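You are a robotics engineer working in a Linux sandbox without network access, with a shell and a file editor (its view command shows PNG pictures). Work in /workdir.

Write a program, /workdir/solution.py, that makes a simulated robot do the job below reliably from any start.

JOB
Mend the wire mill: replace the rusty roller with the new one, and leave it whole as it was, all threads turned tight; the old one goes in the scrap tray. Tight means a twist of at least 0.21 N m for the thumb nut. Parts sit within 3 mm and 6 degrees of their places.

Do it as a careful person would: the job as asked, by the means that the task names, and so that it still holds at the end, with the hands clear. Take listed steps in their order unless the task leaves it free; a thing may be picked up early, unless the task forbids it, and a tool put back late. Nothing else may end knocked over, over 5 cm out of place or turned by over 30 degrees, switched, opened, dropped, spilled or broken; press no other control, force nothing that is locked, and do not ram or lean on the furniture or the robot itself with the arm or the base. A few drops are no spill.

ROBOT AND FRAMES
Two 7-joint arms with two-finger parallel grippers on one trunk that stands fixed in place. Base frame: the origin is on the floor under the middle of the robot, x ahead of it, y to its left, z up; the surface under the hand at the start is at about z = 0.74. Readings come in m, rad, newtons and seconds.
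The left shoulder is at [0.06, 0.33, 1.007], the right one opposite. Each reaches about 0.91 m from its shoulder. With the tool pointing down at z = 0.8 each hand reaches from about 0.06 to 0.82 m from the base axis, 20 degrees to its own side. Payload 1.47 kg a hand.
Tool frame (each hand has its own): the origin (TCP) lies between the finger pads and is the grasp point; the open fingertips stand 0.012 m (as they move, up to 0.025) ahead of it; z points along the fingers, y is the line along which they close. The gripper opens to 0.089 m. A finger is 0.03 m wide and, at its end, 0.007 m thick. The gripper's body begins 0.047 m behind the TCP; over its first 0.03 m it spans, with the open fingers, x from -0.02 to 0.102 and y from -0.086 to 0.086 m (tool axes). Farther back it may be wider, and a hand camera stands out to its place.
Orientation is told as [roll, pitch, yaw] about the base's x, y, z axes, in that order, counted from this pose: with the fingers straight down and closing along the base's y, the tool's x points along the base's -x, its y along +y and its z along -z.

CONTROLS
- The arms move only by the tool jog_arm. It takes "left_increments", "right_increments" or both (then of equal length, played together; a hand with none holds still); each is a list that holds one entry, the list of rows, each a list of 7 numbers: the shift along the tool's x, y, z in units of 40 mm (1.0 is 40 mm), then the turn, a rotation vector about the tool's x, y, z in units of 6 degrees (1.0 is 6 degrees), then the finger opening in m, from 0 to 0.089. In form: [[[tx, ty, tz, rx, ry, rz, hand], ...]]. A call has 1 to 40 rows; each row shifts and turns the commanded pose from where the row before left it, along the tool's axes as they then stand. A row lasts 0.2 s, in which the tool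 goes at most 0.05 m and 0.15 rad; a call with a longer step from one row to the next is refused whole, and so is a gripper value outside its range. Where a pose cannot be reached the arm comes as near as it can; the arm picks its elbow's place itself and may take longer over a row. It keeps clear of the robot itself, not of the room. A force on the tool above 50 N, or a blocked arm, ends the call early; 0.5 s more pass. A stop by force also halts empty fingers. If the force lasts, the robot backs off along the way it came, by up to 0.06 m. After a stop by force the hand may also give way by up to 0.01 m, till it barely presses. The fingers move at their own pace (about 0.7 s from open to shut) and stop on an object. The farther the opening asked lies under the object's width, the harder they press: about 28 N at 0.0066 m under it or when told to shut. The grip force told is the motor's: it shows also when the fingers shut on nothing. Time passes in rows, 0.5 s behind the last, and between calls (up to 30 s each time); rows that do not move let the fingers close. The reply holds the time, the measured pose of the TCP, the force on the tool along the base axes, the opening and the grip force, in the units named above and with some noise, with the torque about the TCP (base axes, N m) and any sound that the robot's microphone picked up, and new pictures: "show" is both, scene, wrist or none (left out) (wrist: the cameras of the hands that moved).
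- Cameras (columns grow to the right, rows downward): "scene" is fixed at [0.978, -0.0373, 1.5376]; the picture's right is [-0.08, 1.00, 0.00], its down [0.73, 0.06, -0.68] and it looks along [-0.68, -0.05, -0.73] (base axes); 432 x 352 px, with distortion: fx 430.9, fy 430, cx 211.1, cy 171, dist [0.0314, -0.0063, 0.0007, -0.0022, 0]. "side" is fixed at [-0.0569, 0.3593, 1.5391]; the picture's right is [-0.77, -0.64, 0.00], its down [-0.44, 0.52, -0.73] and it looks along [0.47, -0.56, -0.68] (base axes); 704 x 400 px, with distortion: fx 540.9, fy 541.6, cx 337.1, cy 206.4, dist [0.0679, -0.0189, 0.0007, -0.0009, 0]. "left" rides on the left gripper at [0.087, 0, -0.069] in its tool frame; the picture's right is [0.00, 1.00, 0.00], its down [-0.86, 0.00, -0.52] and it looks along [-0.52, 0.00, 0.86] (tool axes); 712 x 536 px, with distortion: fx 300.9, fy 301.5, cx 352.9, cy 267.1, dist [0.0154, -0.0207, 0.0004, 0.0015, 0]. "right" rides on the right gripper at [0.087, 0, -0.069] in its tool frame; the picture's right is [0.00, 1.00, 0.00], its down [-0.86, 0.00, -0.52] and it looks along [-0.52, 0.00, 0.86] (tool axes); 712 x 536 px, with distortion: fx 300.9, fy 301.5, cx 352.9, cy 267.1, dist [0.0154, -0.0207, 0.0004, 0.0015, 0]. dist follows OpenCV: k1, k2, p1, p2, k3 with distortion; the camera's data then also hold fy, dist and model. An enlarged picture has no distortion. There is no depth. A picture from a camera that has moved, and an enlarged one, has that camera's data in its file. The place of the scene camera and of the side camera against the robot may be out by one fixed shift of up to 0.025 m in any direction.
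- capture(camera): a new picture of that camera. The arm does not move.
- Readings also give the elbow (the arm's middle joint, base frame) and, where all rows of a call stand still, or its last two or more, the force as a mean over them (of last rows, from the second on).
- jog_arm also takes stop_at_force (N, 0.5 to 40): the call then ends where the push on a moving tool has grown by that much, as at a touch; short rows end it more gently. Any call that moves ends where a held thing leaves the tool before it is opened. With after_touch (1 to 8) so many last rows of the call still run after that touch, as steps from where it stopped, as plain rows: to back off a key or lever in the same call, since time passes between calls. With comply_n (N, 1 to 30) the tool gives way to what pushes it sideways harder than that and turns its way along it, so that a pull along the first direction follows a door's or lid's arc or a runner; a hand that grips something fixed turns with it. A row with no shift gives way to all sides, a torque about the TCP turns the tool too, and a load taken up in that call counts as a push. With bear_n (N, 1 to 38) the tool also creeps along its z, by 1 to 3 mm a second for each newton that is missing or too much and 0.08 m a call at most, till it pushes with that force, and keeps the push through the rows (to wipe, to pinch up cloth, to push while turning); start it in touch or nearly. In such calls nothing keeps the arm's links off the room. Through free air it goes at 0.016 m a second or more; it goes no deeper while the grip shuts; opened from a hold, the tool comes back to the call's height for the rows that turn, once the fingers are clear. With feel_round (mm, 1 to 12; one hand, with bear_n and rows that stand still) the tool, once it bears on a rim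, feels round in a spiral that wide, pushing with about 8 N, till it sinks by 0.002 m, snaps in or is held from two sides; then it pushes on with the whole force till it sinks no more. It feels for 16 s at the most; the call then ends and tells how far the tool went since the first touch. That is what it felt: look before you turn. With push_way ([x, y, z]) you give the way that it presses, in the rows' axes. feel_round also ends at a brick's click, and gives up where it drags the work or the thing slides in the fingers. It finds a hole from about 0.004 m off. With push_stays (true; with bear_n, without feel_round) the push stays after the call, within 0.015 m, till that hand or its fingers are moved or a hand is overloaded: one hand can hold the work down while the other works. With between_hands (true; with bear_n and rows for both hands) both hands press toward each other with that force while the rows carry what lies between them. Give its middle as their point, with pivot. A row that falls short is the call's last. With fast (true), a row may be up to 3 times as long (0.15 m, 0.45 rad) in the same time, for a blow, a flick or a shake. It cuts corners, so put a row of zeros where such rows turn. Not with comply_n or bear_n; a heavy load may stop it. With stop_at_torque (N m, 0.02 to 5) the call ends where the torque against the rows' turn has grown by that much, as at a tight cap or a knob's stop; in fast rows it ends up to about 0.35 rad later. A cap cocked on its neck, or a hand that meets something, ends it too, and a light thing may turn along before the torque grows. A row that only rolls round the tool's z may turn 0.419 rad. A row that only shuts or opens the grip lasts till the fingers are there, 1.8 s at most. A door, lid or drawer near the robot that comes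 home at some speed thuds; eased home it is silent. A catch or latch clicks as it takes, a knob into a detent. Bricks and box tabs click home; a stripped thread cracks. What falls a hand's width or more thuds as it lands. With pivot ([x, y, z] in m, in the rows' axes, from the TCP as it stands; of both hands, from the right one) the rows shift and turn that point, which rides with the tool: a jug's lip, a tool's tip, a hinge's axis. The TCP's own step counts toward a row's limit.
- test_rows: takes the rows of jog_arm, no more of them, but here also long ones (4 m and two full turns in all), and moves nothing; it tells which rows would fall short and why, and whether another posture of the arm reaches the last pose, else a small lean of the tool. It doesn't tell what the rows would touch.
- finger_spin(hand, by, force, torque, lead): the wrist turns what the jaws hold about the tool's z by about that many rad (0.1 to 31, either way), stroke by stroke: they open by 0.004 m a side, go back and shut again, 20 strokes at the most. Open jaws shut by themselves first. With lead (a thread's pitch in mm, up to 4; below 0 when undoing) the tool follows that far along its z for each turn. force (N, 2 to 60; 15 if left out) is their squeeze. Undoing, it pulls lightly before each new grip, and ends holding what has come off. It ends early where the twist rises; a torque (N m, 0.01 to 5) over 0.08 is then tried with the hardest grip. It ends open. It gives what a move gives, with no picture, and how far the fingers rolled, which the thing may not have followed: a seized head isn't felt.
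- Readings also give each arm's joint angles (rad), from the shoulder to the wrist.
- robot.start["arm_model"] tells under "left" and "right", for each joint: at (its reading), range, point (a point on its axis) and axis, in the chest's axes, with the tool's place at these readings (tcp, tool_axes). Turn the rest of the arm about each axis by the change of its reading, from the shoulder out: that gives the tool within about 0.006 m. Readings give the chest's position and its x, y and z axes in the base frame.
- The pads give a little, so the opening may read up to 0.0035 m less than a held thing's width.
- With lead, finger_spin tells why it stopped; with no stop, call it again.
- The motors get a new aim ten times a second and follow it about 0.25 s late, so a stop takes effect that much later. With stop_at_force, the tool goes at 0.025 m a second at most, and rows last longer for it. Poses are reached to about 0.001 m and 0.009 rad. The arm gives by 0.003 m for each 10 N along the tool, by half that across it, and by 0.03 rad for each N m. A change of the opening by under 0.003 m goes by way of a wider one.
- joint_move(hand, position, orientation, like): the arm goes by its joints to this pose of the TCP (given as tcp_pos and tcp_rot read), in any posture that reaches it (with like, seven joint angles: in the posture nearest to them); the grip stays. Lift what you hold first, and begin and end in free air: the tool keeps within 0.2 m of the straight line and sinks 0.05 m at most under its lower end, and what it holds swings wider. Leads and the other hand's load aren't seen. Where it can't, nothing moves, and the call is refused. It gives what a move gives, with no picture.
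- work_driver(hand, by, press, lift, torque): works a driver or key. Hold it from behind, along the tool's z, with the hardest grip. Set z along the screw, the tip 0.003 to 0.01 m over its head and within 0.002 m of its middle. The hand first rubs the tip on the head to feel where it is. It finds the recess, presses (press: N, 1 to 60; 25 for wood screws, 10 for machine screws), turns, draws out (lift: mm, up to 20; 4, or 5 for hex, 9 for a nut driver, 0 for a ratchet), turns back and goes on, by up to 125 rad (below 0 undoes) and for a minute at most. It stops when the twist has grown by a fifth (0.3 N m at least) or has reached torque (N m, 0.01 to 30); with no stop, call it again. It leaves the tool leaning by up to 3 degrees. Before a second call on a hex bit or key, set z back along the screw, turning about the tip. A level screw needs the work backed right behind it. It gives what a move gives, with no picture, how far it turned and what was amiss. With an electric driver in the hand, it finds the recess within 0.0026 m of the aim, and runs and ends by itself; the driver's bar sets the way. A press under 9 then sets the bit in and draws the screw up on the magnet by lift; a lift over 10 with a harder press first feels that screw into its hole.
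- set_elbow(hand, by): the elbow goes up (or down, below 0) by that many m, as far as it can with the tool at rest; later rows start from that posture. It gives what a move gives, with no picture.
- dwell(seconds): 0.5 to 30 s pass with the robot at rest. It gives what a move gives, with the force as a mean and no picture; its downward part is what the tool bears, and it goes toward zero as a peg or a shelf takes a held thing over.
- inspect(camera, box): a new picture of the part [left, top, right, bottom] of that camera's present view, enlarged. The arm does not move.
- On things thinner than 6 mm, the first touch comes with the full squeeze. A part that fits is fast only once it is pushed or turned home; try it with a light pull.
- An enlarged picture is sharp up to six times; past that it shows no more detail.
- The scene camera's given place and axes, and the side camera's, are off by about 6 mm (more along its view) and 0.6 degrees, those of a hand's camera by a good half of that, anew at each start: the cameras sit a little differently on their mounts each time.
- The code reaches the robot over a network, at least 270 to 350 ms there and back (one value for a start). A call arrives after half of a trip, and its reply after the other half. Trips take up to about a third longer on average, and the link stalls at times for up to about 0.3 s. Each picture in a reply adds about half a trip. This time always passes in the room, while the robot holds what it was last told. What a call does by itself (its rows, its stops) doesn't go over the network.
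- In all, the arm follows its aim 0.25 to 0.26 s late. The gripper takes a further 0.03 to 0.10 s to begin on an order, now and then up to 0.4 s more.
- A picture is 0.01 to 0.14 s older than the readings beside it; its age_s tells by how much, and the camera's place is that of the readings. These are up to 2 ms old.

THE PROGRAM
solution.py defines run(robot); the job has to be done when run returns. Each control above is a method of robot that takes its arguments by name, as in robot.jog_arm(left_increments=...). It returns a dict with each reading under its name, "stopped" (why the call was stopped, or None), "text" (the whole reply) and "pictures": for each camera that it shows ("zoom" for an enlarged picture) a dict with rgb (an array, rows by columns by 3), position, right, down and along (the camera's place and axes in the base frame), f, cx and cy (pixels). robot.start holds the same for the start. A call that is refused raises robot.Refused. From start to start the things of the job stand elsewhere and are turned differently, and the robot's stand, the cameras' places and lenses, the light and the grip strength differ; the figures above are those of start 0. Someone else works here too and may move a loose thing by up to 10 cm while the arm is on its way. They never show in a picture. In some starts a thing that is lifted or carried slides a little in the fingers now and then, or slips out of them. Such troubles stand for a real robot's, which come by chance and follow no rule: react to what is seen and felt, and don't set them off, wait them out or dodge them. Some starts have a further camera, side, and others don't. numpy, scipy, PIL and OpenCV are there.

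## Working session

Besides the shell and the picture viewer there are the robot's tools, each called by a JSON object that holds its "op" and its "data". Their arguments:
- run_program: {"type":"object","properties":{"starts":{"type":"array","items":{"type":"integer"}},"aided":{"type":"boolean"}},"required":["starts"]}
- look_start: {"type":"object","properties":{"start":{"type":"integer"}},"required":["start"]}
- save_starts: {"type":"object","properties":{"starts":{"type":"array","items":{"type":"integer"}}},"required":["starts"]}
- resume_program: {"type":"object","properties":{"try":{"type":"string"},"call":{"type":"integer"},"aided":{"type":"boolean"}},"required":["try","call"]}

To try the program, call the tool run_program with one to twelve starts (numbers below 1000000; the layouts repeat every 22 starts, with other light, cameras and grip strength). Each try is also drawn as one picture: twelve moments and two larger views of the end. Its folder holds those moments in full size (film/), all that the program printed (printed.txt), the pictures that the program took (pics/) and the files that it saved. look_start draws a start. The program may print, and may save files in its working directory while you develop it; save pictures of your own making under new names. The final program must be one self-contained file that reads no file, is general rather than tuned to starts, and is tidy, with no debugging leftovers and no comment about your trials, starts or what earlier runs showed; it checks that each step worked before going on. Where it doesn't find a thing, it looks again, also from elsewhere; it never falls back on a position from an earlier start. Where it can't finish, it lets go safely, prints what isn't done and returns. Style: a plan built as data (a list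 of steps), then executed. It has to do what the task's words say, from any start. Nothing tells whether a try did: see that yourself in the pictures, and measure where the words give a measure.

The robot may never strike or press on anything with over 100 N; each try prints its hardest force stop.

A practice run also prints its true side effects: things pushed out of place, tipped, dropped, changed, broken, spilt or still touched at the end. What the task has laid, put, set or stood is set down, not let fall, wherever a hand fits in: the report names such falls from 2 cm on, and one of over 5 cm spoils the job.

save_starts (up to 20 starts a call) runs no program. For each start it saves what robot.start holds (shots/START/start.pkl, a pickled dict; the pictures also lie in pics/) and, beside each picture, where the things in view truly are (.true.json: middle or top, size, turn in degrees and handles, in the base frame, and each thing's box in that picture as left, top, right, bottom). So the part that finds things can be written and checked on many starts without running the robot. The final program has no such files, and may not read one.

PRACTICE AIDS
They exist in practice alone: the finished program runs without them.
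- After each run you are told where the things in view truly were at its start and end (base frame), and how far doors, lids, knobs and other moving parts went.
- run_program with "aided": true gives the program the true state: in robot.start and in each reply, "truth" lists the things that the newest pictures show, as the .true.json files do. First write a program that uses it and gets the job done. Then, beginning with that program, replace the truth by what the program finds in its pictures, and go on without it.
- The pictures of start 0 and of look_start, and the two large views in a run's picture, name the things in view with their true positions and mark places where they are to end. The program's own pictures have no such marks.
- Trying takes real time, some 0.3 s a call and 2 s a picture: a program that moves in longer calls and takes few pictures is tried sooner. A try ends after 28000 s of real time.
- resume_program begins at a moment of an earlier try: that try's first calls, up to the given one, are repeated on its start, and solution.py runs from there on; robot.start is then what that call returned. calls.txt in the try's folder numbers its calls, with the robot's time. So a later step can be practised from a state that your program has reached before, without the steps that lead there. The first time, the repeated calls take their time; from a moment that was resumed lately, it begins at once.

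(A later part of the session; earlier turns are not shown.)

```bash
cd /workdir && cat src/a_shapes.py
```

```text
"""Mend the wire mill: swap the rusty roller for the new one and screw the mill together again.

The hand cameras find the things by fitting their known shapes to the pictures. PLAN, at the
end of the file, lists the steps of the job; each is checked, and tried again if it failed.
"""
import copy
import math
from collections import namedtuple
from functools import cached_property, lru_cache, partial
from itertools import chain, compress, product

import cv2
import numpy as np
from numpy.linalg import inv, norm
from scipy.ndimage import map_coordinates, maximum_filter1d
from scipy.spatial import ConvexHull
from scipy.spatial.transform import Rotation

MM = 0.001
DEG = np.pi / 180
TURN = 2 * np.pi
TABLE_HEIGHT = 0.74


class Trouble(Exception):
    """A step did not work out."""


# ------------------------------------------------------------------ poses (4 x 4 matrices)

def pose(place=(0, 0, 0), yaw=0.0):
    return twist([*place, 0, 0, yaw])


def tilt(roll=0.0, pitch=0.0):
    return twist([0, 0, 0, roll, pitch, 0])


def twist(step):
    """The pose with this shift and this rotation vector."""
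    result = np.eye(4)
    result[:3, :3] = Rotation.from_rotvec(step[3:]).as_matrix()
    result[:3, 3] = step[:3]
    return result


def untwist(frame):
    return np.r_[frame[:3, 3], Rotation.from_matrix(frame[:3, :3]).as_rotvec()]


def apply(frame, points):
    return np.asarray(points) @ frame[:3, :3].T + frame[:3, 3]


def raised(frame, height):
    return pose((0, 0, height)) @ frame


def spun(frame, angle):
    """A pose turned about the vertical through its own origin."""
    return pose(frame[:3, 3], angle) @ pose(-frame[:3, 3]) @ frame


def righted(frame, up):
    """A pose turned the shortest way, till this direction of its own points straight up."""
    axis = np.cross(up, frame[2, :3])
    angle = np.arctan2(norm(axis), frame[2, :3] @ up)
    return frame @ twist([0, 0, 0, *axis / np.sinc(angle / np.pi)])


def heading(frame):
    if abs(frame[2, 0]) > 0.9:
        return np.arctan2(-frame[0, 1], frame[1, 1])
    return np.arctan2(frame[1, 0], frame[0, 0])


def facing(frame, point):
    """A pose rolled about its x till its z is nearest to a point."""
    _, y, z = apply(inv(frame), point)
    return frame @ tilt(np.arctan2(-y, z))


def lean(frame):
    """The angle between the frame's z and the vertical."""
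    return np.arccos(np.clip(frame[2, 2], -1, 1))


def apart(a, b):
    """The level distance between two poses."""
    return norm(a[:2, 3] - b[:2, 3])


def distance(a, b):
    """How far two poses differ, with a degree counting as about a millimetre."""
    change = untwist(inv(a) @ b)
    return max(norm(change[:3]), 0.06 * norm(change[3:]))


def wrap(angle):
    return (angle + np.pi) % TURN - np.pi


def grid(*axes):
    return np.array(list(product(*[np.atleast_1d(axis) for axis in axes])), float)


def ring(radius, z, count=12):
    angle = np.arange(count) * TURN / count
    return np.c_[radius * np.cos(angle), radius * np.sin(angle), np.full(count, z)]


# ------------------------------------------------------------------ shapes (sizes in mm)

class Solid:
    """A box, or a cylinder along one of the axes. A hollow one only shows its rims."""

    def __init__(self, x, y, z, axis=None, bevel=1.0, hollow=False):
        low, high = np.sort([x, y, z], axis=1).T * MM
        self.centre, self.half = (low + high) / 2, (high - low) / 2
        self.axis, self.bevel, self.hollow = axis, bevel * MM, hollow

    def shifted(self, offset):
        spans = (self.centre + offset + np.outer([-1, 1], self.half)).T / MM
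        return Solid(*spans, self.axis, self.bevel / MM, self.hollow)

    @cached_property
    def skin(self):
        """Points all over the surface."""
        spacing = max(7 * MM, self.half.max() / 12)
        unit = grid(*[np.linspace(-1, 1, int(2 * h / spacing) + 2) for h in self.half])
        unit = unit[np.abs(unit).max(axis=1) == 1]
        if self.axis is not None:
            across = np.arange(3) != self.axis
            unit[:, across] /= np.maximum(norm(unit[:, across], axis=1), 1)[:, None]
        return self.centre + unit * self.half

    def distance(self, points):
        """How far points are outside the solid; below zero inside."""
        over = np.abs(points - self.centre) - self.half
        if self.axis is not None:
            across = np.arange(3) != self.axis
            radial = norm((points - self.centre)[:, across], axis=1) - self.half[across][0]
            over = np.c_[over[:, self.axis], radial]
        return norm(np.maximum(over, 0), axis=1) + np.minimum(over.max(axis=1), 0)

    def hides(self, points, eye):
        """Whether the line of sight from each point to the eye passes through the solid."""
        half = (self.half - (0.6 if self.axis is None else 0.3) * MM)[:, None]
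        start, way = (points - self.centre).T.copy(), (eye - points + 1e-9).T.copy()
        a, b = (-half - start) / way, (half - start) / way
        enter, leave = np.minimum(a, b).max(axis=0), np.maximum(a, b).min(axis=0)
        if self.axis is not None:
            across = np.arange(3) != self.axis
            start, way = start[across], way[across]
            square, mixed = (way * way).sum(axis=0), (start * way).sum(axis=0)
            root = mixed ** 2 - square * ((start * start).sum(axis=0) - half[across][0] ** 2)
            root = np.sqrt(np.maximum(root, 0))
            enter = np.maximum(enter, (-mixed - root) / square)
            leave = np.minimum(leave, (-mixed + root) / square)
        return (leave > np.maximum(enter, 0)) & (enter < 1)

    def edges(self, eye):
        """Points on the edges that face the eye, with the directions of these edges."""
        found = [np.zeros((0, 2, 3))]
        for a in range(3) if self.axis is None else [self.axis]:
            order = [a, (a + 1) % 3, (a + 2) % 3]
            half, sight = self.half[order].tolist(), (eye - self.centre)[order].tolist()
            count = min(int(half[0] / (2 * MM)) + 2, 24)
            rows = [(half[0] * (1.7 * k / (count - 1) - 0.85), y, z, 1, 0, 0)
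                    for y, z in self.corners(half[1:], sight[1:]) for k in range(count)]
            if self.axis is not None:
                count, radius = int(half[1] / MM) + 14, half[1]
                circle = [(math.cos(k * TURN / count), math.sin(k * TURN / count)) for k in range(count)]
                rows += [(end, y * radius, z * radius, 0, -z, y)
                         for end in (-half[0], half[0]) for y, z in circle
                         if sight[0] / end > 1 or y * sight[1] + z * sight[2] > radius]
            found.append(np.reshape(rows, (-1, 2, 3))[:, :, np.argsort(order)])
        return np.concatenate(found) + [self.centre, (0, 0, 0)]

    def corners(self, half, sight):
        """Where the edges along one axis cross the section across it, as seen from a point."""
        if self.axis is not None:
            radius, far = half[0], math.hypot(*sight)
            if far <= radius or self.hollow:
                return []
            middle, wide = math.atan2(sight[1], sight[0]), math.acos(radius / far)
            return [(radius * math.cos(a), radius * math.sin(a)) for a in (middle - wide, middle + wide)]
        found = []
        for out_y, out_z in product((-1, 1), repeat=2):
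            y, z = out_y * (half[0] - self.bevel), out_z * (half[1] - self.bevel)
            view_y, view_z = sight[0] - y, sight[1] - z
            faces = (out_y * view_y > 0) + (out_z * view_z > 0)
            if faces == 1:
                side = view_y * out_z - view_z * out_y
                out_y, out_z = -view_z * side, view_y * side
            if faces:
                scale = self.bevel / math.hypot(out_y, out_z)
                found.append((y + scale * out_y, z + scale * out_z))
        return found


def hidden(solids, points, eye):
    """Which of the points are hidden from the eye by any of the solids."""
    result = np.zeros(len(points), bool)
    if len(points):
        low, high = points.min(axis=0), points.max(axis=0)
        centres = np.array([solid.centre for solid in solids]) - (low + high) / 2
        reaches = np.array([solid.half for solid in solids]) + (high - low) / 2
        bounds = np.array([centres - reaches, centres + reaches]) / (eye - (low + high) / 2 + 1e-9)
        near = bounds.max(axis=0).min(axis=1) > np.maximum(bounds.min(axis=0).max(axis=1), 0)
        for solid in compress(solids, near):
            if not solid.hollow:
                result |= solid.hides(points, eye)
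    return result


def box(half_x, half_y, z, bevel=1.0):
    return Solid((-half_x, half_x), (-half_y, half_y), z, bevel=bevel)


def post(x, y, z, radius, hollow=False):
    return Solid((x - radius, x + radius), (y - radius, y + radius), z, axis=2, hollow=hollow)


def shaft(x, z, radius):
    return Solid(x, (-radius, radius), (z - radius, z + radius), axis=0)


def mirrored(make):
    return [solid for side in (-1, 1) for solid in make(side)]


def hull(points):
    return points[ConvexHull(points).vertices]


class Shape:
    """Solids, and what tells them in a picture.

    Patches are (colour, weight, points); a weight below zero asks for any other colour. Lines are
    (direction, weight, points), and help where glare bleaches the colours. Order is that of the
    shape's symmetry about z.
    """

    def __init__(self, solids, patches, lines=(), order=1):
        self.solids, self.patches, self.lines, self.order = solids, patches, lines, order
        self.symmetries = [pose(yaw=k * TURN / order) for k in range(order)]
        self.skin = np.concatenate([solid.skin for solid in solids])
        self.hull = hull(self.skin)
        self.rest = -self.hull[:, 2].min()
        self.stills = np.array([[0.0, 0.0, 1.0]])

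    def bottom(self, frame):
        return apply(frame, self.hull)[:, 2].min()

    def resting(self, frame, level=TABLE_HEIGHT):
        """A pose let down till the shape touches a level surface."""
        return raised(frame, level - self.bottom(frame))

    def lying(self, frame):
        """The nearest pose in which the shape lies still on the table."""
        return self.resting(righted(frame, max(self.stills, key=lambda up: up @ frame[2, :3])))


class PartShape(Shape):
    """The shape of a loose part.

    Spans are the ways across it, from finger to finger, and each passes through its core line.
    Shifts move a grip off the middle. Lies are the (roll, pitch) in which it may be let go: from
    those up to 60 degrees it settles the right way up, in the others it stays.
    """

    def __init__(self, solids, patches, lines, spans, core, shifts, lies, rolls, order=1, flips=False):
        super().__init__(solids, patches, lines, order)
        self.symmetries += [tilt(np.pi)] * flips
        self.spans, self.core, self.shifts = (np.array(v) * MM for v in (spans, core, shifts))
        lies = [tilt(roll * DEG, pitch * DEG) for roll, pitch in lies]
        self.ups = np.array([(lie @ turn)[2, :3] for lie in lies for turn in self.symmetries])
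        self.leans = np.repeat([lean(lie) for lie in lies], len(self.symmetries))
        self.stills = self.ups[(self.leans == 0) | (self.leans > 61 * DEG)]
        self.rolls = rolls

    def plain(self, frame):
        """Of the poses that look alike, the one that leans least; a nut's has its x level."""
        if self is NUT and lean(frame) > DEG:
            return frame @ pose(yaw=np.arctan2(-frame[2, 0], frame[2, 1]))
        return min([frame @ turn for turn in self.symmetries], key=lambda same: round(lean(same), 3))


STUD_X, STUD_TOP, THREAD_PITCH = 79, 146, 1.25 * MM

# The mill's origin is on the table between its studs, and its x points to the crank.
MILL = Shape(
    [box(99.3, 50, (0, 14), 2), box(37, 20.5, (0, 46), 2), shaft((104, 151), 28, 8.6)]
    + mirrored(lambda s: [
        Solid((s * 36.7, s * 53), (-28, 28), (0, 60)),
        Solid((s * 36.7, s * 53), (-28, -12.2), (0, 114), bevel=1.5),
        Solid((s * 36.7, s * 53), (12.2, 28), (0, 114), bevel=1.5),
        post(s * STUD_X, 0, (0, 124), 8.9), post(s * STUD_X, 0, (124, STUD_TOP - 0.5), 3.4),
        post(s * 82, -36, (0, 15), 7), post(s * 82, 36, (0, 15), 7)]),
    [("blue", 1, grid((-93, -65, -30, 0, 30, 65, 93), (-43, 43), 14)),
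     ("blue", 1, grid((-54, -36, -18, 0, 18, 36, 54), (-10, 10), 136)),
     ("blue", -1, np.r_[grid((-90, -45, 0, 45, 90), (-64, 64), 0),
                        grid((-113, 113), (-40, 40), 0)]),
     ("blue", -1, grid((-87, -71, 71, 87), (-7, 7), 153)),
     ("dark", 0.6, grid((118, 130, 142), (-3, 3), 34)),
     ("dark", -0.6, grid((-118, -130, -142), (-3, 3), 34))])

TRAY = Shape(
    [box(84, 46, (0, 4))] + mirrored(lambda s: [
        Solid((-80, 80), (s * 44.5, s * 47.5), (0, 24), bevel=0.5),
        Solid((s * 82, s * 85), (-42, 42), (0, 24), bevel=0.5)]),
    [("red", 1, grid(np.linspace(-75, 75, 6), (-38, 0, 38), 20)),
     ("red", -1, np.r_[grid((-60, 0, 60), (-60, 60), 20), grid((-97, 97), (-25, 25), 20)])],
    order=2)

# The leaflet's face leans back; as an obstacle it counts as a flight of steps.
LEAFLET_LEAN = 27 * DEG


def on_leaflet(across, up):
    x, slant = grid(across, up).T
    return np.c_[x, slant * np.sin(LEAFLET_LEAN) - 94.5, slant * np.cos(LEAFLET_LEAN)]


LEAFLET = Shape(
    [Solid((-220, 220), (z * np.tan(LEAFLET_LEAN) - 102, 100), (z, z + 23))
     for z in np.arange(12) * 23],
    [("blue", 1, np.r_[on_leaflet((-172, -150), (180, 195)), on_leaflet((-55, -25), (45, 80)),
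                       on_leaflet((68, 110, 155), (48, 87))]),
     ("grey", 1, np.r_[on_leaflet(np.linspace(-198, 198, 7), (12, 135, 288)),
                       on_leaflet((-200, 45, 200), (40, 70, 100))]),
     ("blue", -1, np.r_[on_leaflet((-200, -108, 45, 185), (50, 90)),
                        on_leaflet((-160, -30, 110), (15, 135))]),
     ("grey", -0.5, grid(np.linspace(-190, 190, 7), -108, 0))])

BRIDGE = PartShape(
    [box(94.7, 16, (-6, 6), 0.5)] + mirrored(lambda s: [
        Solid((s * 38, s * 52), (-9, 9), (-10, -6)), post(s * STUD_X, 0, (5, 6), 5, hollow=True)]),
    [("blue", 1, grid((-89, -60, -30, 0, 30, 60, 89), (-11, -4, 4, 11), 6)),
     ("blue", -1, np.r_[grid((-80, -40, 0, 40, 80), (-28, 28), 0), grid((-106, 106), (-8, 8), 0)])],
    [(0, 1, grid(np.linspace(-85, 85, 7), (-16, 16), 3)), (90, 0.5, grid((-95, 95), (-8, 8), 3))],
    spans=[(0, 32, 0), (0, -32, 0), (0, 0, 12), (0, 0, -12)], core=grid(range(-60, 61, 3), 0, 0),
    shifts=(0, -12, 12, -24, 24), order=2, rolls=(0, 90, 180, -90),
    lies=[(0, 0), (15, 0), (30, 0), (45, 0), (58, 0), (0, 90), (90, 0), (180, 0)])

# The nut's origin is the middle of its head.
NUT = PartShape(
    [post(0, 0, (-5.8, 5.8), 15.5), post(0, 0, (-11, -5.8), 8.9),
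     post(0, 0, (5, 5.8), 4.3, hollow=True), post(0, 0, (-11, -10.2), 4.3, hollow=True)],
    [("brass", 1, ring(10.5, 5.8)), ("brass", -1, ring(26, 5.8))],
    [(90 + 30 * k, 0.25, point[None]) for k, point in enumerate(ring(15.5, 5.8))],
    spans=ring(31, 0), core=grid(0, 0, (-4, 0, 4)), shifts=(0, -4, 4, -8, 8), order=12, rolls=(0, 90, 180),
    lies=[(0, 0), (15, 0), (30, 0), (45, 0), (90, 0), (180, 0)])


def roller(barrel):
    """A roller has its origin in the middle of its barrel, and its x points to its gear."""
    return PartShape(
        [shaft((-35.4, 35.4), 0, 14.9), shaft((-55.4, -53), 0, 5.9), shaft((55.7, 64), 0, 15)]
        + mirrored(lambda s: [Solid((s * 36.8, s * 53), (-11, 11), (-15.3, 15.3), bevel=1.5)]),
        [(barrel, 1, grid((-26, -13, 0, 13, 26), (-4, 4), 15)),
         ("brass", 0.6, grid((-48, -42, 42, 48), (-6, 0, 6), 15)),
         ("brass", -0.6, np.r_[grid((-45, 45), (-33, 33), 8), grid((-74, 76), (-6, 6), 8)]),
         ("dark", 0.4, grid((59, 62), (-8, 0, 8), 15)),
         ("dark", -0.4, grid((-59, -62), (-8, 0, 8), 15))],
        [(90, 2, grid((-53, -37, 37, 53), (-6, 0, 6), 15)),
         (0, 1, grid((-48, -42, 42, 48), (-11, 11), 15)),
         (0, 1, grid((-26, -13, 0, 13, 26), (-15.5, 15.5), 0)),
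         (90, 0.5, grid(64, (-9, 0, 9), 8)),
         (90, -1, grid((-20, -10, 0, 10, 20), (-6, 6), 15))],
        spans=np.roll(ring(30, 0, 24), 1, axis=1), core=grid(range(-33, 34, 3), 0, 0),
        shifts=(0, -10, 10, -18, 18), flips=True, rolls=(0, 75, -75),
        lies=[(roll, 0) for roll in (0, -10, 10, -20, 20, -27, 27, -73, 73, 90)])


FINGER_TIP = 24.6 * MM                  # ahead of the tool, when the fingers grip a part
PALM = [box(38, 50, (-230, -47)), Solid((-65, 0), (-35, 35), (-150, -90))]
CAMERA = Solid((20, 115), (-18, 18), (-130, -58))


@lru_cache(maxsize=None)
def gripper(opening):
    """The hand's solids in its tool frame, with the fingers this many mm apart."""
    gap = opening / 2
    tip = 55 * np.sqrt(1 - ((opening - 18) / 110) ** 2) - 30
    return PALM + mirrored(lambda s: [
        Solid((-16, 16), (s * gap, s * (gap + 8)), (tip - 15, tip)),
        Solid((-16, 16), (s * gap, s * (gap + 14)), (tip - 35, tip - 15)),
        Solid((-16, 16), (s * gap, s * (gap + 28)), (tip - 50, tip - 35)),
        Solid((-16, 16), (s * gap, s * (gap + 42)), (-100, tip - 50))])


@lru_cache(maxsize=None)
def hand_skin(opening):
    """Points on the hand, its camera and its wrist, and on the fingertips as they close."""
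    gap = round(opening / MM) / 2
    solids = gripper(2 * gap) + [CAMERA, post(0, 0, (-300, -205), 115)] + mirrored(lambda s: [
        Solid((-16, 16), (s * (gap - 6), s * gap), (15, FINGER_TIP / MM))])
    return np.concatenate([solid.skin for solid in solids])


@lru_cache(maxsize=None)
def hand_hull(opening):
    return hull(hand_skin(opening))


class Thing:
    """Something on the table: its shape, where it is, and for a part its seat in the mill."""

    def __init__(self, name, shape, seat=None):
        self.name, self.shape = name, shape
        self.seat = None if seat is None else pose(np.array(seat) * MM)
        self.pose = None
        self.mounted = False
        self.fell_at = None             # where it left the fingers, till it is laid down again
        self.height = 0.0               # of a nut on its stud, over its seat

    def lose(self, last_place):
        self.pose, self.mounted, self.fell_at = None, False, last_place[:2, 3]


class Terrain:
    """How high the things stand, as a map of the space in front of the robot."""

    CELL, CORNER, CELLS = 2 * MM, np.array([0.0, -0.9]), (600, 900)

    def __init__(self, things):
        self.maps = {0: np.full(self.CELLS[::-1], TABLE_HEIGHT, np.float32)}
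        skins = [apply(thing.pose, solid.skin) for thing in things for solid in thing.shape.solids]
        for skin in sorted(skins, key=lambda skin: skin[:, 2].max()):
            cv2.fillConvexPoly(self.maps[0], cv2.convexHull(self.cells(skin)), skin[:, 2].max())

    def cells(self, points):
        cells = np.rint((points[:, :2] - self.CORNER) / self.CELL).astype(np.int32)
        return np.clip(cells, 0, np.array(self.CELLS, np.int32) - 1)

    def heights(self, points, margin=0.0):
        """The height of the highest thing within a margin round each point."""
        reach = round(margin / self.CELL)
        if reach not in self.maps:
            disc = cv2.getStructuringElement(cv2.MORPH_ELLIPSE, (2 * reach + 1,) * 2)
            self.maps[reach] = cv2.dilate(self.maps[0], disc)
        x, y = self.cells(points).T
        return self.maps[reach][y, x]

    def headroom(self, frame, skin, margin, floor=TABLE_HEIGHT):
        """How far a body can sink from a pose, keeping a margin on all sides."""
        points = apply(frame, skin)
        return (points[:, 2] - np.maximum(self.heights(points, margin), floor)).min()
```

```bash
cd /workdir && cat src/b_vision.py dev/hooks.py dev/fake.py
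```

```text
# ------------------------------------------------------------------ pictures

Sighting = namedtuple("Sighting", "score pose")
Outline = namedtuple("Outline", "pixels normals by_pose by_mount share")
UNSEEN = Sighting(0.0, None)
TRIALS = np.random.default_rng(0).uniform(-1, 1, (1500, 6))


def ramp(values, low, high):
    return np.clip((values - low) / (high - low), 0, 1)


def sample(image, pixels):
    """Interpolates an image at a two-dimensional array of pixel positions."""
    return cv2.remap(image, pixels.astype(np.float32), None, cv2.INTER_LINEAR,
                     borderMode=cv2.BORDER_REPLICATE)


def edge_strength(slopes, normals):
    """By how much a picture changes more across lines with these normals than along them."""
    xx, xy, yy = np.moveaxis(slopes, -1, 0)
    nx, ny = np.moveaxis(normals, -1, 0)
    across = np.maximum(xx * nx * nx + 2 * xy * nx * ny + yy * ny * ny, 0)
    return np.maximum(np.sqrt(across) - np.sqrt(np.maximum(xx + yy - across, 0)), 0)


def normals_of(tangents):
    x, y = np.moveaxis(tangents, -1, 0)
    length = np.hypot(x, y) + 1e-9
    return np.stack([-y / length, x / length], axis=-1)


def colour_maps(rgb):
    """How well each pixel fits each named colour, judged against the wood around it."""
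    r, g, b = np.log(cv2.GaussianBlur(rgb.astype(np.float32), (0, 0), 0.8) + 8).transpose(2, 0, 1)
    warmth, redness, light = r - b, r - 2 * g + b, (r + g + b) / 3
    wood = (warmth > -0.05) & (warmth < 1) & (redness < 0.12) & (light > np.median(light) - 0.5)

    def over_wood(values):
        usual = np.median(values[wood]) if wood.any() else np.median(values)
        coarse = np.where(wood, values - usual, 0)[::4, ::4]
        coarse = cv2.medianBlur(np.clip(128 + 100 * coarse, 0, 255).astype(np.uint8), 35)
        local = (cv2.resize(coarse, values.shape[::-1]).astype(np.float32) - 128) / 100
        return values - usual - local

    warmer, redder, lighter = over_wood(warmth), over_wood(redness), over_wood(light)
    blue, red = ramp(-warmth, 0.15, 0.35), ramp(redder, 0.15, 0.35)
    dark = ramp(-lighter, 0.5, 1.1) * ramp(-warmer, -0.1, 0.1) * ramp(warmth, -0.7, -0.4)
    brass = ramp(warmer, 0.08, 0.3) * ramp(-redder, -0.1, 0.05)
    gleam = ramp(r, np.log(240), np.log(258)) * ramp(lighter, 0.03, 0.15)
    grey = np.maximum(ramp(-warmer, 0.03, 0.15), ramp(-warmth, -0.2, -0.1))
    return {"blue": blue, "red": red, "dark": dark, "brass": np.maximum(brass, gleam),
            "rust": ramp(warmer, 0.1, 0.3) * ramp(redder, 0.0, 0.12),
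            "grey": grey * (1 - blue) * (1 - dark)}


class View:
    """A picture of a hand camera. Its mount corrects the camera pose that the robot reports."""

    def __init__(self, picture, mount, hand):
        self.rgb, self.mount, self.hand = picture["rgb"], mount, hand
        axes = np.c_[picture["right"], picture["down"], picture["along"]]
        self.reported = twist([*picture["position"], *Rotation.from_matrix(axes).as_rotvec()])
        self.focal = np.array([picture["f"], picture.get("fy", picture["f"])])
        self.middle = np.array([picture["cx"], picture["cy"]])
        self.distortion = picture.get("dist", np.zeros(5))
        self.kept = np.ones(self.rgb.shape[:2], np.float32)     # 0 where edges are rubbed out

    @property
    def camera(self):
        return self.reported @ twist(self.mount)

    @cached_property
    def colours(self):
        return colour_maps(self.rgb)

    @cached_property
    def slopes(self):
        """The structure tensor (xx, xy, yy) of the picture's colours."""
        image = cv2.GaussianBlur(np.sqrt(self.rgb.astype(np.float32) / 255), (0, 0), 0.7)
        dy, dx = np.gradient(image, axis=(0, 1))
        return np.dstack([(dx * dx).sum(axis=2), (dx * dy).sum(axis=2), (dy * dy).sum(axis=2)])

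    def pixels(self, local):
        """Projects points given in the camera's frame."""
        x, y = local[:, :2].T / np.maximum(local[:, 2], 0.001)
        k1, k2, p1, p2, k3 = self.distortion
        r2 = np.minimum(x * x + y * y, 2.5)
        gain = 1 + r2 * (k1 + r2 * (k2 + r2 * k3))
        return self.middle + self.focal * np.c_[x * gain + 2 * p1 * x * y + p2 * (r2 + 2 * x * x),
                                                y * gain + 2 * p2 * x * y + p1 * (r2 + 2 * y * y)]

    def project(self, points, blockers):
        """The pixels of points in the base frame, and which of the points are in plain view.

        Blockers are (pose, solids) pairs that may stand in the way, as the own hand does.
        """
        camera = self.camera
        pixels = self.pixels(apply(inv(camera), points))
        size = np.array(self.rgb.shape[1::-1])
        shown = ((pixels > 3) & (pixels < size - 4)).all(axis=1)
        for frame, solids in [self.hand, *blockers]:
            to_local = inv(frame)
            shown[shown] = ~hidden(solids, apply(to_local, points[shown]), apply(to_local, camera[:3, 3]))
        return pixels, shown

    def outline(self, solids, frame, blockers):
        """The visible edges, and how each moves across itself with the pose and the mount."""
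        to_camera = inv(self.camera) @ frame
        eye = inv(to_camera)[:3, 3]
        points, ways = np.concatenate([solid.edges(eye) for solid in solids]).transpose(1, 0, 2)
        clear = (apply(frame, points)[:, 2] > TABLE_HEIGHT + 2.5 * MM) & ~hidden(solids, points, eye)
        points, ways = points[clear], ways[clear]
        pixels, shown = self.project(apply(frame, points), blockers)
        points, ways, pixels = points[shown], ways[shown], pixels[shown]
        local = apply(to_camera, points)
        rates = np.dstack([self.pixels(local + step) - pixels for step in np.eye(3) * 1e-6]) * 1e6
        normals = normals_of(np.einsum("nij,nj->ni", rates, ways @ to_camera[:3, :3].T))
        rate = np.einsum("ni,nij->nj", normals, rates)
        own_rate = rate @ to_camera[:3, :3]
        return Outline(pixels, normals, np.c_[own_rate, np.cross(points, own_rate)],
                       -np.c_[rate, np.cross(local, rate)], shown.sum() / max(len(shown), 1))

    def without(self, bodies):
        """A copy of the view with the edges of these (pose, solids) pairs rubbed out."""
        view = copy.copy(self)
        view.kept = np.ones_like(self.kept)
        for k, (frame, solids) in enumerate(bodies):
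            outline = self.outline(solids, frame, bodies[:k] + bodies[k + 1:])
            along = normals_of(outline.normals) * 2.5 * MM * norm(outline.by_pose[:, :3], axis=1)[:, None]
            strokes = np.stack([outline.pixels - along, outline.pixels + along], axis=1)
            cv2.polylines(view.kept, np.rint(strokes).astype(np.int32), False, 0, 2)
        view.slopes = self.slopes * view.kept[..., None]
        return view

    def contrast(self, outline, offsets):
        """The strength of edges that run along the outline, at these offsets across it."""
        pixels = outline.pixels[:, None] + offsets[:, None] * outline.normals[:, None]
        return edge_strength(sample(self.slopes, pixels), outline.normals[:, None])

    def nearest_edges(self, outline, reach):
        """The offset of the clearest edge near each outline point, and the weight it deserves."""
        offsets = np.arange(-reach - 0.5, reach + 0.6, 0.5)
        strength = self.contrast(outline, offsets)
        left, middle, right = strength[:, :-2], strength[:, 1:-1], strength[:, 2:]
        peaks = middle * (middle >= np.maximum(left, right))
        best = (peaks * np.exp(-(offsets[1:-1] / reach) ** 2)).argmax(axis=1)
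        at = np.arange(len(best)), best
        bend = np.minimum(left[at] - 2 * middle[at] + right[at], -1e-6)
        found = offsets[best + 1] + np.clip(0.25 * (left[at] - right[at]) / bend, -0.5, 0.5)
        return found, ramp(peaks[at], 0.008, 0.03) / (1 + (2 * found / reach) ** 2)

    def vote(self, outline, spread):
        """Of many pose changes within the spread, the one that lays the outline on most edges."""
        trials, skip = TRIALS * spread, len(outline.pixels) // 400 + 1
        shifts = outline.by_pose[::skip].astype(np.float32) @ trials.T.astype(np.float32)
        reach = int(min(np.abs(shifts).max(), 90)) + 1
        strength = self.contrast(outline, np.arange(-reach, reach + 1.0))[::skip]
        strength = cv2.GaussianBlur(strength / (strength + 0.04), (0, 1), 0.5 + shifts.std() / 5,
                                    sigmaY=0.1)
        rows = np.repeat(np.arange(len(shifts), dtype=np.float32)[:, None], len(trials), axis=1)
        votes = cv2.remap(strength, shifts + reach, rows, cv2.INTER_NEAREST, borderMode=cv2.BORDER_REPLICATE)
        return trials[votes.sum(axis=0).argmax()]

    def fit(self, solids, frame, spread, blockers):
        """Moves a pose, by about the spread in each of its own axes, onto the picture's edges."""
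        moved = np.zeros(6)
        for scale, reach in ((1, 0), (0.45, 0), (0.2, 0), (0, 3), (0, 2), (0, 2)):
            outline = self.outline(solids, frame, blockers)
            if len(outline.pixels) < 15:
                return UNSEEN
            if scale:
                step = self.vote(outline, spread * scale)
            else:
                found, weight = self.nearest_edges(outline, reach)
                step = solve(outline.by_pose, found, weight, moved, spread / 2)
            frame, moved = frame @ twist(step), moved + step
        kept = sample(self.kept, outline.pixels[None])[0] ** 2 + 1e-6
        return Sighting(np.average(weight, weights=kept)
                        * ramp(outline.share * kept.mean(), 0.15, 0.5), frame)

    def likeness(self, shape, frame, blockers):
        """How well the colours at a pose agree with a shape's patches: 1 at best."""
        if lean(frame) > 20 * DEG:
            frame = facing(frame, self.camera[:3, 3])
        colours, weights, points = zip(*shape.patches)
        seen = self.project(apply(frame, np.concatenate(points) * MM), blockers)
        ends = np.cumsum([len(patch) for patch in points])[:-1]
        total = most = 0.0
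        for colour, weight, pixels, shown in zip(colours, weights, *(np.split(a, ends) for a in seen)):
            total += weight * (sample(self.colours[colour], pixels[None])[0] * shown).mean()
            most += max(weight, 0) * max(shown.mean(), 0.5)
        return total / most

    def sweep(self, shape, centre, radius, blockers, terrain, count, floor=TABLE_HEIGHT):
        """The free poses on a level, near a place, where a shape's patches and lines fit best."""
        height = floor + shape.rest
        size = max(np.abs(points[:, :2]).max() for _, _, points in shape.patches) * MM
        cell = max(2.5 * MM, size / 30, radius / 130)
        pad = int(1.5 * size / cell)
        width = 2 * int(radius / cell) + 1
        knots = (width + 2 * pad) // 4 + 1
        corner = centre - (width // 2 + pad) * cell
        plane = corner + (grid(range(knots), range(knots)) * 4 + 1.5) * cell
        blur = max(1.0, 0.5 * cell * self.focal[0] / (self.camera[2, 3] - height))
        slopes = cv2.GaussianBlur(self.slopes, (0, 0), blur)

        @lru_cache(maxsize=None)
        def seen_at(level):
            points = np.c_[plane, np.full(len(plane), height + level * MM)]
            pixels, shown = self.project(points, blockers)
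            shown &= terrain.heights(points) < floor + 6 * MM
            coarse = np.c_[pixels, shown].reshape(knots, knots, 3).astype(np.float32)
            fine = cv2.resize(coarse, None, fx=4, fy=4)
            return fine[..., :2], fine[..., 2], np.gradient(fine[..., :2], axis=(0, 1))

        @lru_cache(maxsize=None)
        def layer(cue, level):
            pixels, shown, (along_x, along_y) = seen_at(level)
            if cue in self.colours:
                values = sample(self.colours[cue], pixels)
            else:
                normals = normals_of(math.cos(cue * DEG) * along_x + math.sin(cue * DEG) * along_y)
                values = ramp(edge_strength(sample(slopes, pixels), normals), 0.003, 0.03)
            return cv2.GaussianBlur((values * shown).astype(np.float32), (0, 0), 0.6)

        yaws = np.arange(0, 360 // shape.order, 5)
        scores = np.zeros((len(yaws), width, width), np.float32)
        for score, yaw in zip(scores, yaws):
            lines = [(15 * round((way + yaw) / 15) % 180, *rest) for way, *rest in shape.lines]
            for cue, weight, points in shape.patches + lines:
                cells = np.rint(apply(pose(yaw=yaw * DEG), points)[:, :2] * MM / cell).astype(int)
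                for (i, j), z in zip(cells + pad, points[:, 2]):
                    values = layer(cue, round(z))[i:i + width, j:j + width]
                    cv2.scaleAdd(values, weight / len(points), score, score)
        poses = []
        for _ in range(count):
            k, i, j = np.unravel_index(scores.argmax(), scores.shape)
            place = corner + np.array([i + pad, j + pad]) * cell
            poses.append(pose((*place, height), yaws[k] * DEG))
            alike = np.abs(wrap((yaws - yaws[k]) * DEG * shape.order)) < 25 * DEG * shape.order
            scores[alike, max(i - 5, 0):i + 6, max(j - 5, 0):j + 6] = -9
        return poses


def solve(rates, found, weight, moved, leeway):
    """The least-squares step onto the found edges; leeway limits how far it strays in all."""
    stiffness = 2 / np.maximum(leeway, 1e-7)
    weight = np.sqrt(weight)
    return np.linalg.lstsq(np.r_[rates * weight[:, None], np.diag(stiffness)],
                           np.r_[found * weight, -moved * stiffness], rcond=None)[0]


def spread(x=0.0, y=0.0, z=0.0, roll=0.0, pitch=0.0, yaw=0.0):
    """How far a pose may be off along (mm) and about (degrees) its own axes."""
    return np.r_[np.array([x, y, z]) * MM, np.array([roll, pitch, yaw]) * DEG]


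def turned(leeway, frame):
    """A spread, told in the axes of a pose instead of those that the pose is given in."""
    return (leeway.reshape(2, 3) @ np.abs(frame[:3, :3])).ravel()


def best(sightings):
    return max(sightings, key=lambda sighting: sighting.score, default=UNSEEN)


# ---- DEV
import pickle as _pk, time as _tm
np.set_printoptions(suppress=True, linewidth=200, precision=3)
_LOG = open("log.txt", "w"); _VIEWS = []; _T = [0.0, 0]; _LAST = {}; _JOB = []
DROP = {"p": 0.0, "only": None, "max": 0, "n": 0}
def note(*a):
    print("%6.1f #%d" % tuple(_T), *a, file=_LOG, flush=True)
def note_job(job): _JOB[:] = [job]
def describe(P):
    if P is None: return "-"
    return "(%.4f %.4f %.4f y%.0f p%.0f r%.0f)" % (*P[:3, 3], heading(P) / DEG, -np.arcsin(np.clip(P[2, 0], -1, 1)) / DEG, np.arctan2(P[2, 1], P[2, 2]) / DEG)
def _truth(reply):
    _LAST["now"] = reply.get("truth")
    for t in reply.get("truth") or []:
        if "centre" in t:
            v = (tuple(t["centre"]), t.get("yaw"), t.get("tilt"))
            if v not in _LAST.setdefault(t["name"], [])[-2:]:
                _LAST[t["name"]].append(v); note("      truth", t["name"], *v)
def note_reply(arm, reply, rows, stop):
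    s = arm.side; _T[0] = reply["t"]
    extra = " | ".join(l for l in reply["text"].split("\n") if not l.startswith(("t:", "left_", "right_", "chest")) and "joints allow" not in l)
    note("    jog", s[0], len(rows), stop or "", reply[s + "_tcp_pos"], np.degrees(reply[s + "_tcp_rot"]).round(1), "F", reply[s + "_contact_force"], "Tz", reply[s + "_ft_torque"][2], "w", arm.width, reply[s + "_grasp_force"], "q", np.round(reply[s + "_joint angles"], 2), extra[:200])
def note_view(bench, arm, view):
    _VIEWS.append(dict(call=_T[1], side=arm.side, tool=arm.tool, width=arm.width, mount=arm.mount.copy(), load=arm.load and arm.load.name, hold=arm.hold, truth=_LAST.get("now"),
                       reported=view.reported, things={n: (t.pose, t.mounted, t.fell_at) for n, t in bench.things.items()}))
    _pk.dump(_VIEWS, open("views.pkl", "wb")); note("view", arm.side, len(_VIEWS) - 1)
def note_map(rough):
    cv2.imwrite("rough_map.png", (rough * 255).astype(np.uint8))
CAP = [1900, 600]
class _Cap(Exception): pass
class _Spy:
    def __init__(s, r):
        s._r = r; s.start = r.start; s.Refused = r.Refused
        s.rng = np.random.default_rng([int(abs(x) * 1e4) for x in r.start["left_tcp_pos"]] + [int(r.start["pictures"]["left"]["f"] * 100), DROP.get("seed", 0)])
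    def drop(s, k):
        key = [n for n in k if n.endswith("increments")][0]; rows = k[key][0]
        arm = [a for a in _JOB[0].arms if key.startswith(a.side)][0]
        if not arm.load or DROP["n"] >= DROP["max"] or len(rows) < 4 or len(k) > 1 or (DROP["only"] and not any(o in arm.load.name for o in DROP["only"])): return None
        if arm.load.fell_at is not None or sum(norm(r[:3]) for r in rows) < 1: return None
        hit = np.flatnonzero(s.rng.random(len(rows)) < DROP["p"])
        if not len(hit): return None
        i = min(hit[0], 33); DROP["n"] += 1
        rows = rows[:i] + [r[:6] + [0.045] for r in rows[i:i + 2]] + [[0] * 6 + [0.045]] + [[0] * 6 + [SHUT]] * 3
        o = s._r.jog_arm(**{key: [rows]}); note("DROPPED", arm.load.name, o[arm.side + "_tcp_pos"]); return o
    def __getattr__(s, n):
        f = getattr(s._r, n)
        def call(**k):
            if _T[0] > CAP[0] or _tm.process_time() > CAP[1]: raise _Cap()
            o = (n == "jog_arm" and DROP["p"] and s.drop(k)) or f(**k); _T[1] += 1
            if n == "capture": _truth(o)
            return o
        return call
_run = run
def run(robot):
    t0 = _tm.process_time(); _truth(robot.start)
    try: _run(_Spy(robot))
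    except _Cap: print("CAPPED")
    print("sim time", _T[0], "calls", _T[1], "cpu", round(_tm.process_time() - t0))
"""kinematic stand-in for the robot: tests the planning logic on all layouts without pictures"""
import os,sys,json,pickle,time
D=os.environ.get('FK','/tmp/fk'); os.makedirs(D,exist_ok=True); os.chdir(D); sys.path.insert(0,'/workdir/dev')
exec(compile(open('/workdir/solution.py').read(),'solution.py','exec'))
from tr import truth,start
LEAF={0:(50,228,19),1:(-5,315,5),2:(110,189,-6),3:(95,255,-1),4:(5,265,-5),5:(110,272,-10),6:(69,164,-3),7:(0,189,5),8:(38,307,-12),9:(-26,334,-13),10:(97,313,10),11:(113,245,15),12:(-101,264,-17),13:(25,325,-10),14:(25,192,-5),15:(-19,257,0),16:(-53,273,-15),17:(9,280,8),18:(-38,236,5),19:(-21,217,-15),20:(-15,187,5),21:(80,250,20)}
TRAYS={0:(-38,-129,-2),7:(-46,-101,178),19:(69,-112,-175)}
class Fake:
    class Refused(Exception): pass
    def __init__(s,n,rng=None):
        s.start=start(n); t=truth(n); b=t['mill bridge']; M=s.M=pose([*b['centre'][:2],.74],b['yaw']*DEG); r=t['new roller']
        f=lambda v:M@pose((v[0]*MM,v[1]*MM,0),v[2]*DEG)
        s.job=Job(s); s.true={'mill':M,'leaflet':f(LEAF[n%22]),'scrap tray':f(TRAYS.get(n%22,(225,-135,0))),'new roller':pose([*r['centre'][:2],.7552],r['yaw']*DEG)@pose([-.005,0,0])}
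        for p in s.job.mounted(): s.true[p.name]=M@p.seat
        s.tool={a.side:a.tool.copy() for a in s.job.arms}; s.w={a.side:.0885 for a in s.job.arms}; s.held={}; s.t=0
        s.wind={a.side:a.polar(a.tool)[3]+TURN*round((np.pi-a.last_joint-a.polar(a.tool)[3])/TURN) for a in s.job.arms}
        s.on={'crank-side nut':0.,'other nut':0.}; s.gap=(1,''); s.maxwind=0; s.rng=rng; s.picks=0; s.high=0
    def reply(s,stopped=None):
        o={'t':s.t,'stopped':stopped,'text':''}
        for a in s.job.arms:
            h=a.side; T=s.tool[h]; o.update({h+'_tcp_pos':T[:3,3].round(4).tolist(),h+'_tcp_rot':Rotation.from_matrix((T@DOWN)[:3,:3]).as_euler('xyz').round(3).tolist(),h+'_gripper_width':s.w[h],
              h+'_joint angles':[0]*6+[(np.pi-s.wind[h])*a.roll_sign],h+'_contact_force':0,h+'_ft_torque':[0,0,.4],h+'_grasp_force':0,h+'_elbow':[0,0,0]})
        return o
    def capture(s,camera):
        a=[a for a in s.job.arms if a.side==camera][0]; C=s.tool[camera]@inv(a.camera_to_tool); p=dict(s.start['pictures'][camera]); s.t+=.5
        p.update(position=C[:3,3],right=C[:3,0],down=C[:3,1],along=C[:3,2]); return {'pictures':{camera:p}}
    def joint_move(s,hand,position,orientation,like):
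        a=[a for a in s.job.arms if a.side==hand][0]; T=np.eye(4); T[:3,:3]=Rotation.from_euler('xyz',orientation).as_matrix(); T[:3,3]=position; s.tool[hand]=T@DOWN; s.wind[hand]=a.polar(T@DOWN)[3]; s.t+=3; return s.reply()
    def jog_arm(s,left_increments=None,right_increments=None,stop_at_force=None,stop_at_torque=None):
        h='left' if left_increments else 'right'; rows=(left_increments or right_increments)[0]; a=[a for a in s.job.arms if a.side==h][0]; s.t+=.85
        assert 1<=len(rows)<=40
        for r in rows:
            d=np.array(r[:6])*np.repeat([.04,6*DEG],3); s.t+=max(.2,norm(d[:3])/.025 if stop_at_force else 0)
            assert norm(d[:3])<=.05 and norm(d[3:])<=(.419 if not d[[0,1,3,4]].any() else .15),d
            if r[6]<.025 and s.w[h]>.035:
                s.w[h]=r[6]; s.t+=.3
                for p in s.job.parts:
                    if norm(apply(inv(s.tool[h]),s.true[p.name][:3,3])-[0,0,.0165])<.014: s.held[h]=(p.name,inv(s.tool[h])@s.true[p.name]); s.w[h]=.03; s.picks+=p.shape is not NUT
            elif r[6]>=.025: s.held.pop(h,None); s.w[h]=r[6]
            T=s.tool[h]@twist(d); c=a.polar(T)
            if a.headway(T)<-.002: print('   OUT OF REACH',h,c[:4]); return s.reply()
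            if h in s.held:
                n,H=s.held[h]; p=s.job.things[n]; P=T@H; seat=s.M@p.seat
                if n in s.on:
                    if d[2]<-.001 and abs(d[5])<.01 and stop_at_force: return s.reply('asked')
                    s.on[n]-=d[5]/TURN*.00125; P=raised(seat,max(s.on[n],0))
                    if s.on[n]<-.0001 and stop_at_torque: s.true[n]=P; return s.reply('asked')
                    if s.on[n]>.0076: del s.on[n]
                else:
                    floor=seat[2,3]+.008*(p.shape is NUT) if apart(P,seat)<.003 else .74+p.shape.rest+.004*(apart(P,s.true['scrap tray'])<.03)
                    if p.shape is NUT and apart(P,seat)<.003 and P[2,3]<floor+.002 and d[5]>.1 and d[2]>0: s.on[n]=.0075
                    elif P[2,3]<floor-.001 and d[2]>0:
                        if stop_at_force: return s.reply('asked')
                s.true[n]=P
            s.wind[h]+=wrap(c[3]-s.wind[h]); s.tool[h]=T
            if s.t>15: s.maxwind=max(s.maxwind,abs(s.wind[h]-np.pi))
            if not stop_at_force and norm(d[:2])>.003:
                ld=s.held.get(h); pts=np.concatenate([apply(P,s.job.things[n].shape.skin) for n,P in s.true.items() if not ld or n!=ld[0]])
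                g=clearance(pts,T,s.w[h],ld and s.job.things[ld[0]],ld and ld[1]); s.gap=min(s.gap,(round(g,4),round(s.t)))
                if ld: s.high+=.2*(T[2,3]>.86)
        return s.reply()
def dist(solid,points):
    over=np.abs(points-solid.centre)-solid.half; return norm(np.maximum(over,0),axis=-1)+np.minimum(over.max(axis=-1),0)
def clearance(points,tool,opening,load=None,hold=None):
    local=apply(inv(tool),points); local=local[norm(local[:,:2],axis=1)<.17]
    gaps=[dist(solid,local) for solid in gripper(round(opening/MM))+[Solid((20,115),(-18,18),(-130,-58))]]
    if load: gaps+=[dist(solid,apply(inv(hold),local)) for solid in load.shape.solids]
    return np.min(gaps,initial=.05)
def sight(self,thing,view,guess,leeway):
    T=min((F.true[thing.name]@S for S in thing.shape.symmetries),key=lambda T:distance(guess,T)); e=untwist(inv(guess)@T)
    if thing.shape is NUT: T=pose(T[:3,3],heading(guess)); e[5]=0
    return Sighting(.9,T) if norm(e[:3])<.012 and abs(e[5])<.15 else Sighting(.1,guess)
def search(self,thing,views,centre,radius): T=F.true[thing.name]; return Sighting(.9,T) if norm(T[:2,3]-centre)<radius*1.2 else UNSEEN
def leaf(self,views): self.leaflet.pose=F.true['leaflet']
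Bench.sight=sight; Bench.search=search; Bench.calibrate=lambda s,v:None; Bench.find_leaflet=leaf
if __name__=='__main__':
  for n in eval(sys.argv[1]):
    F=Fake(n); J=Job; Job=lambda r:F.job; t0=time.time(); print(n,end=' '); _p=print; print=lambda *a,**k: None if 'bears' in str(a[0]) or 'mended' in str(a[0]) else _p(*a,**k)
    try: _run(F)
    finally: Job=J; print=_p
    print('    fitter',F.job.fitter.side,'sim %.0f'%F.t,'picks',F.picks,'high %.0f'%F.high,'gap',F.gap,'wind %.0f'%(F.maxwind/DEG),'cpu %.0f'%(time.time()-t0),flush=True)
```

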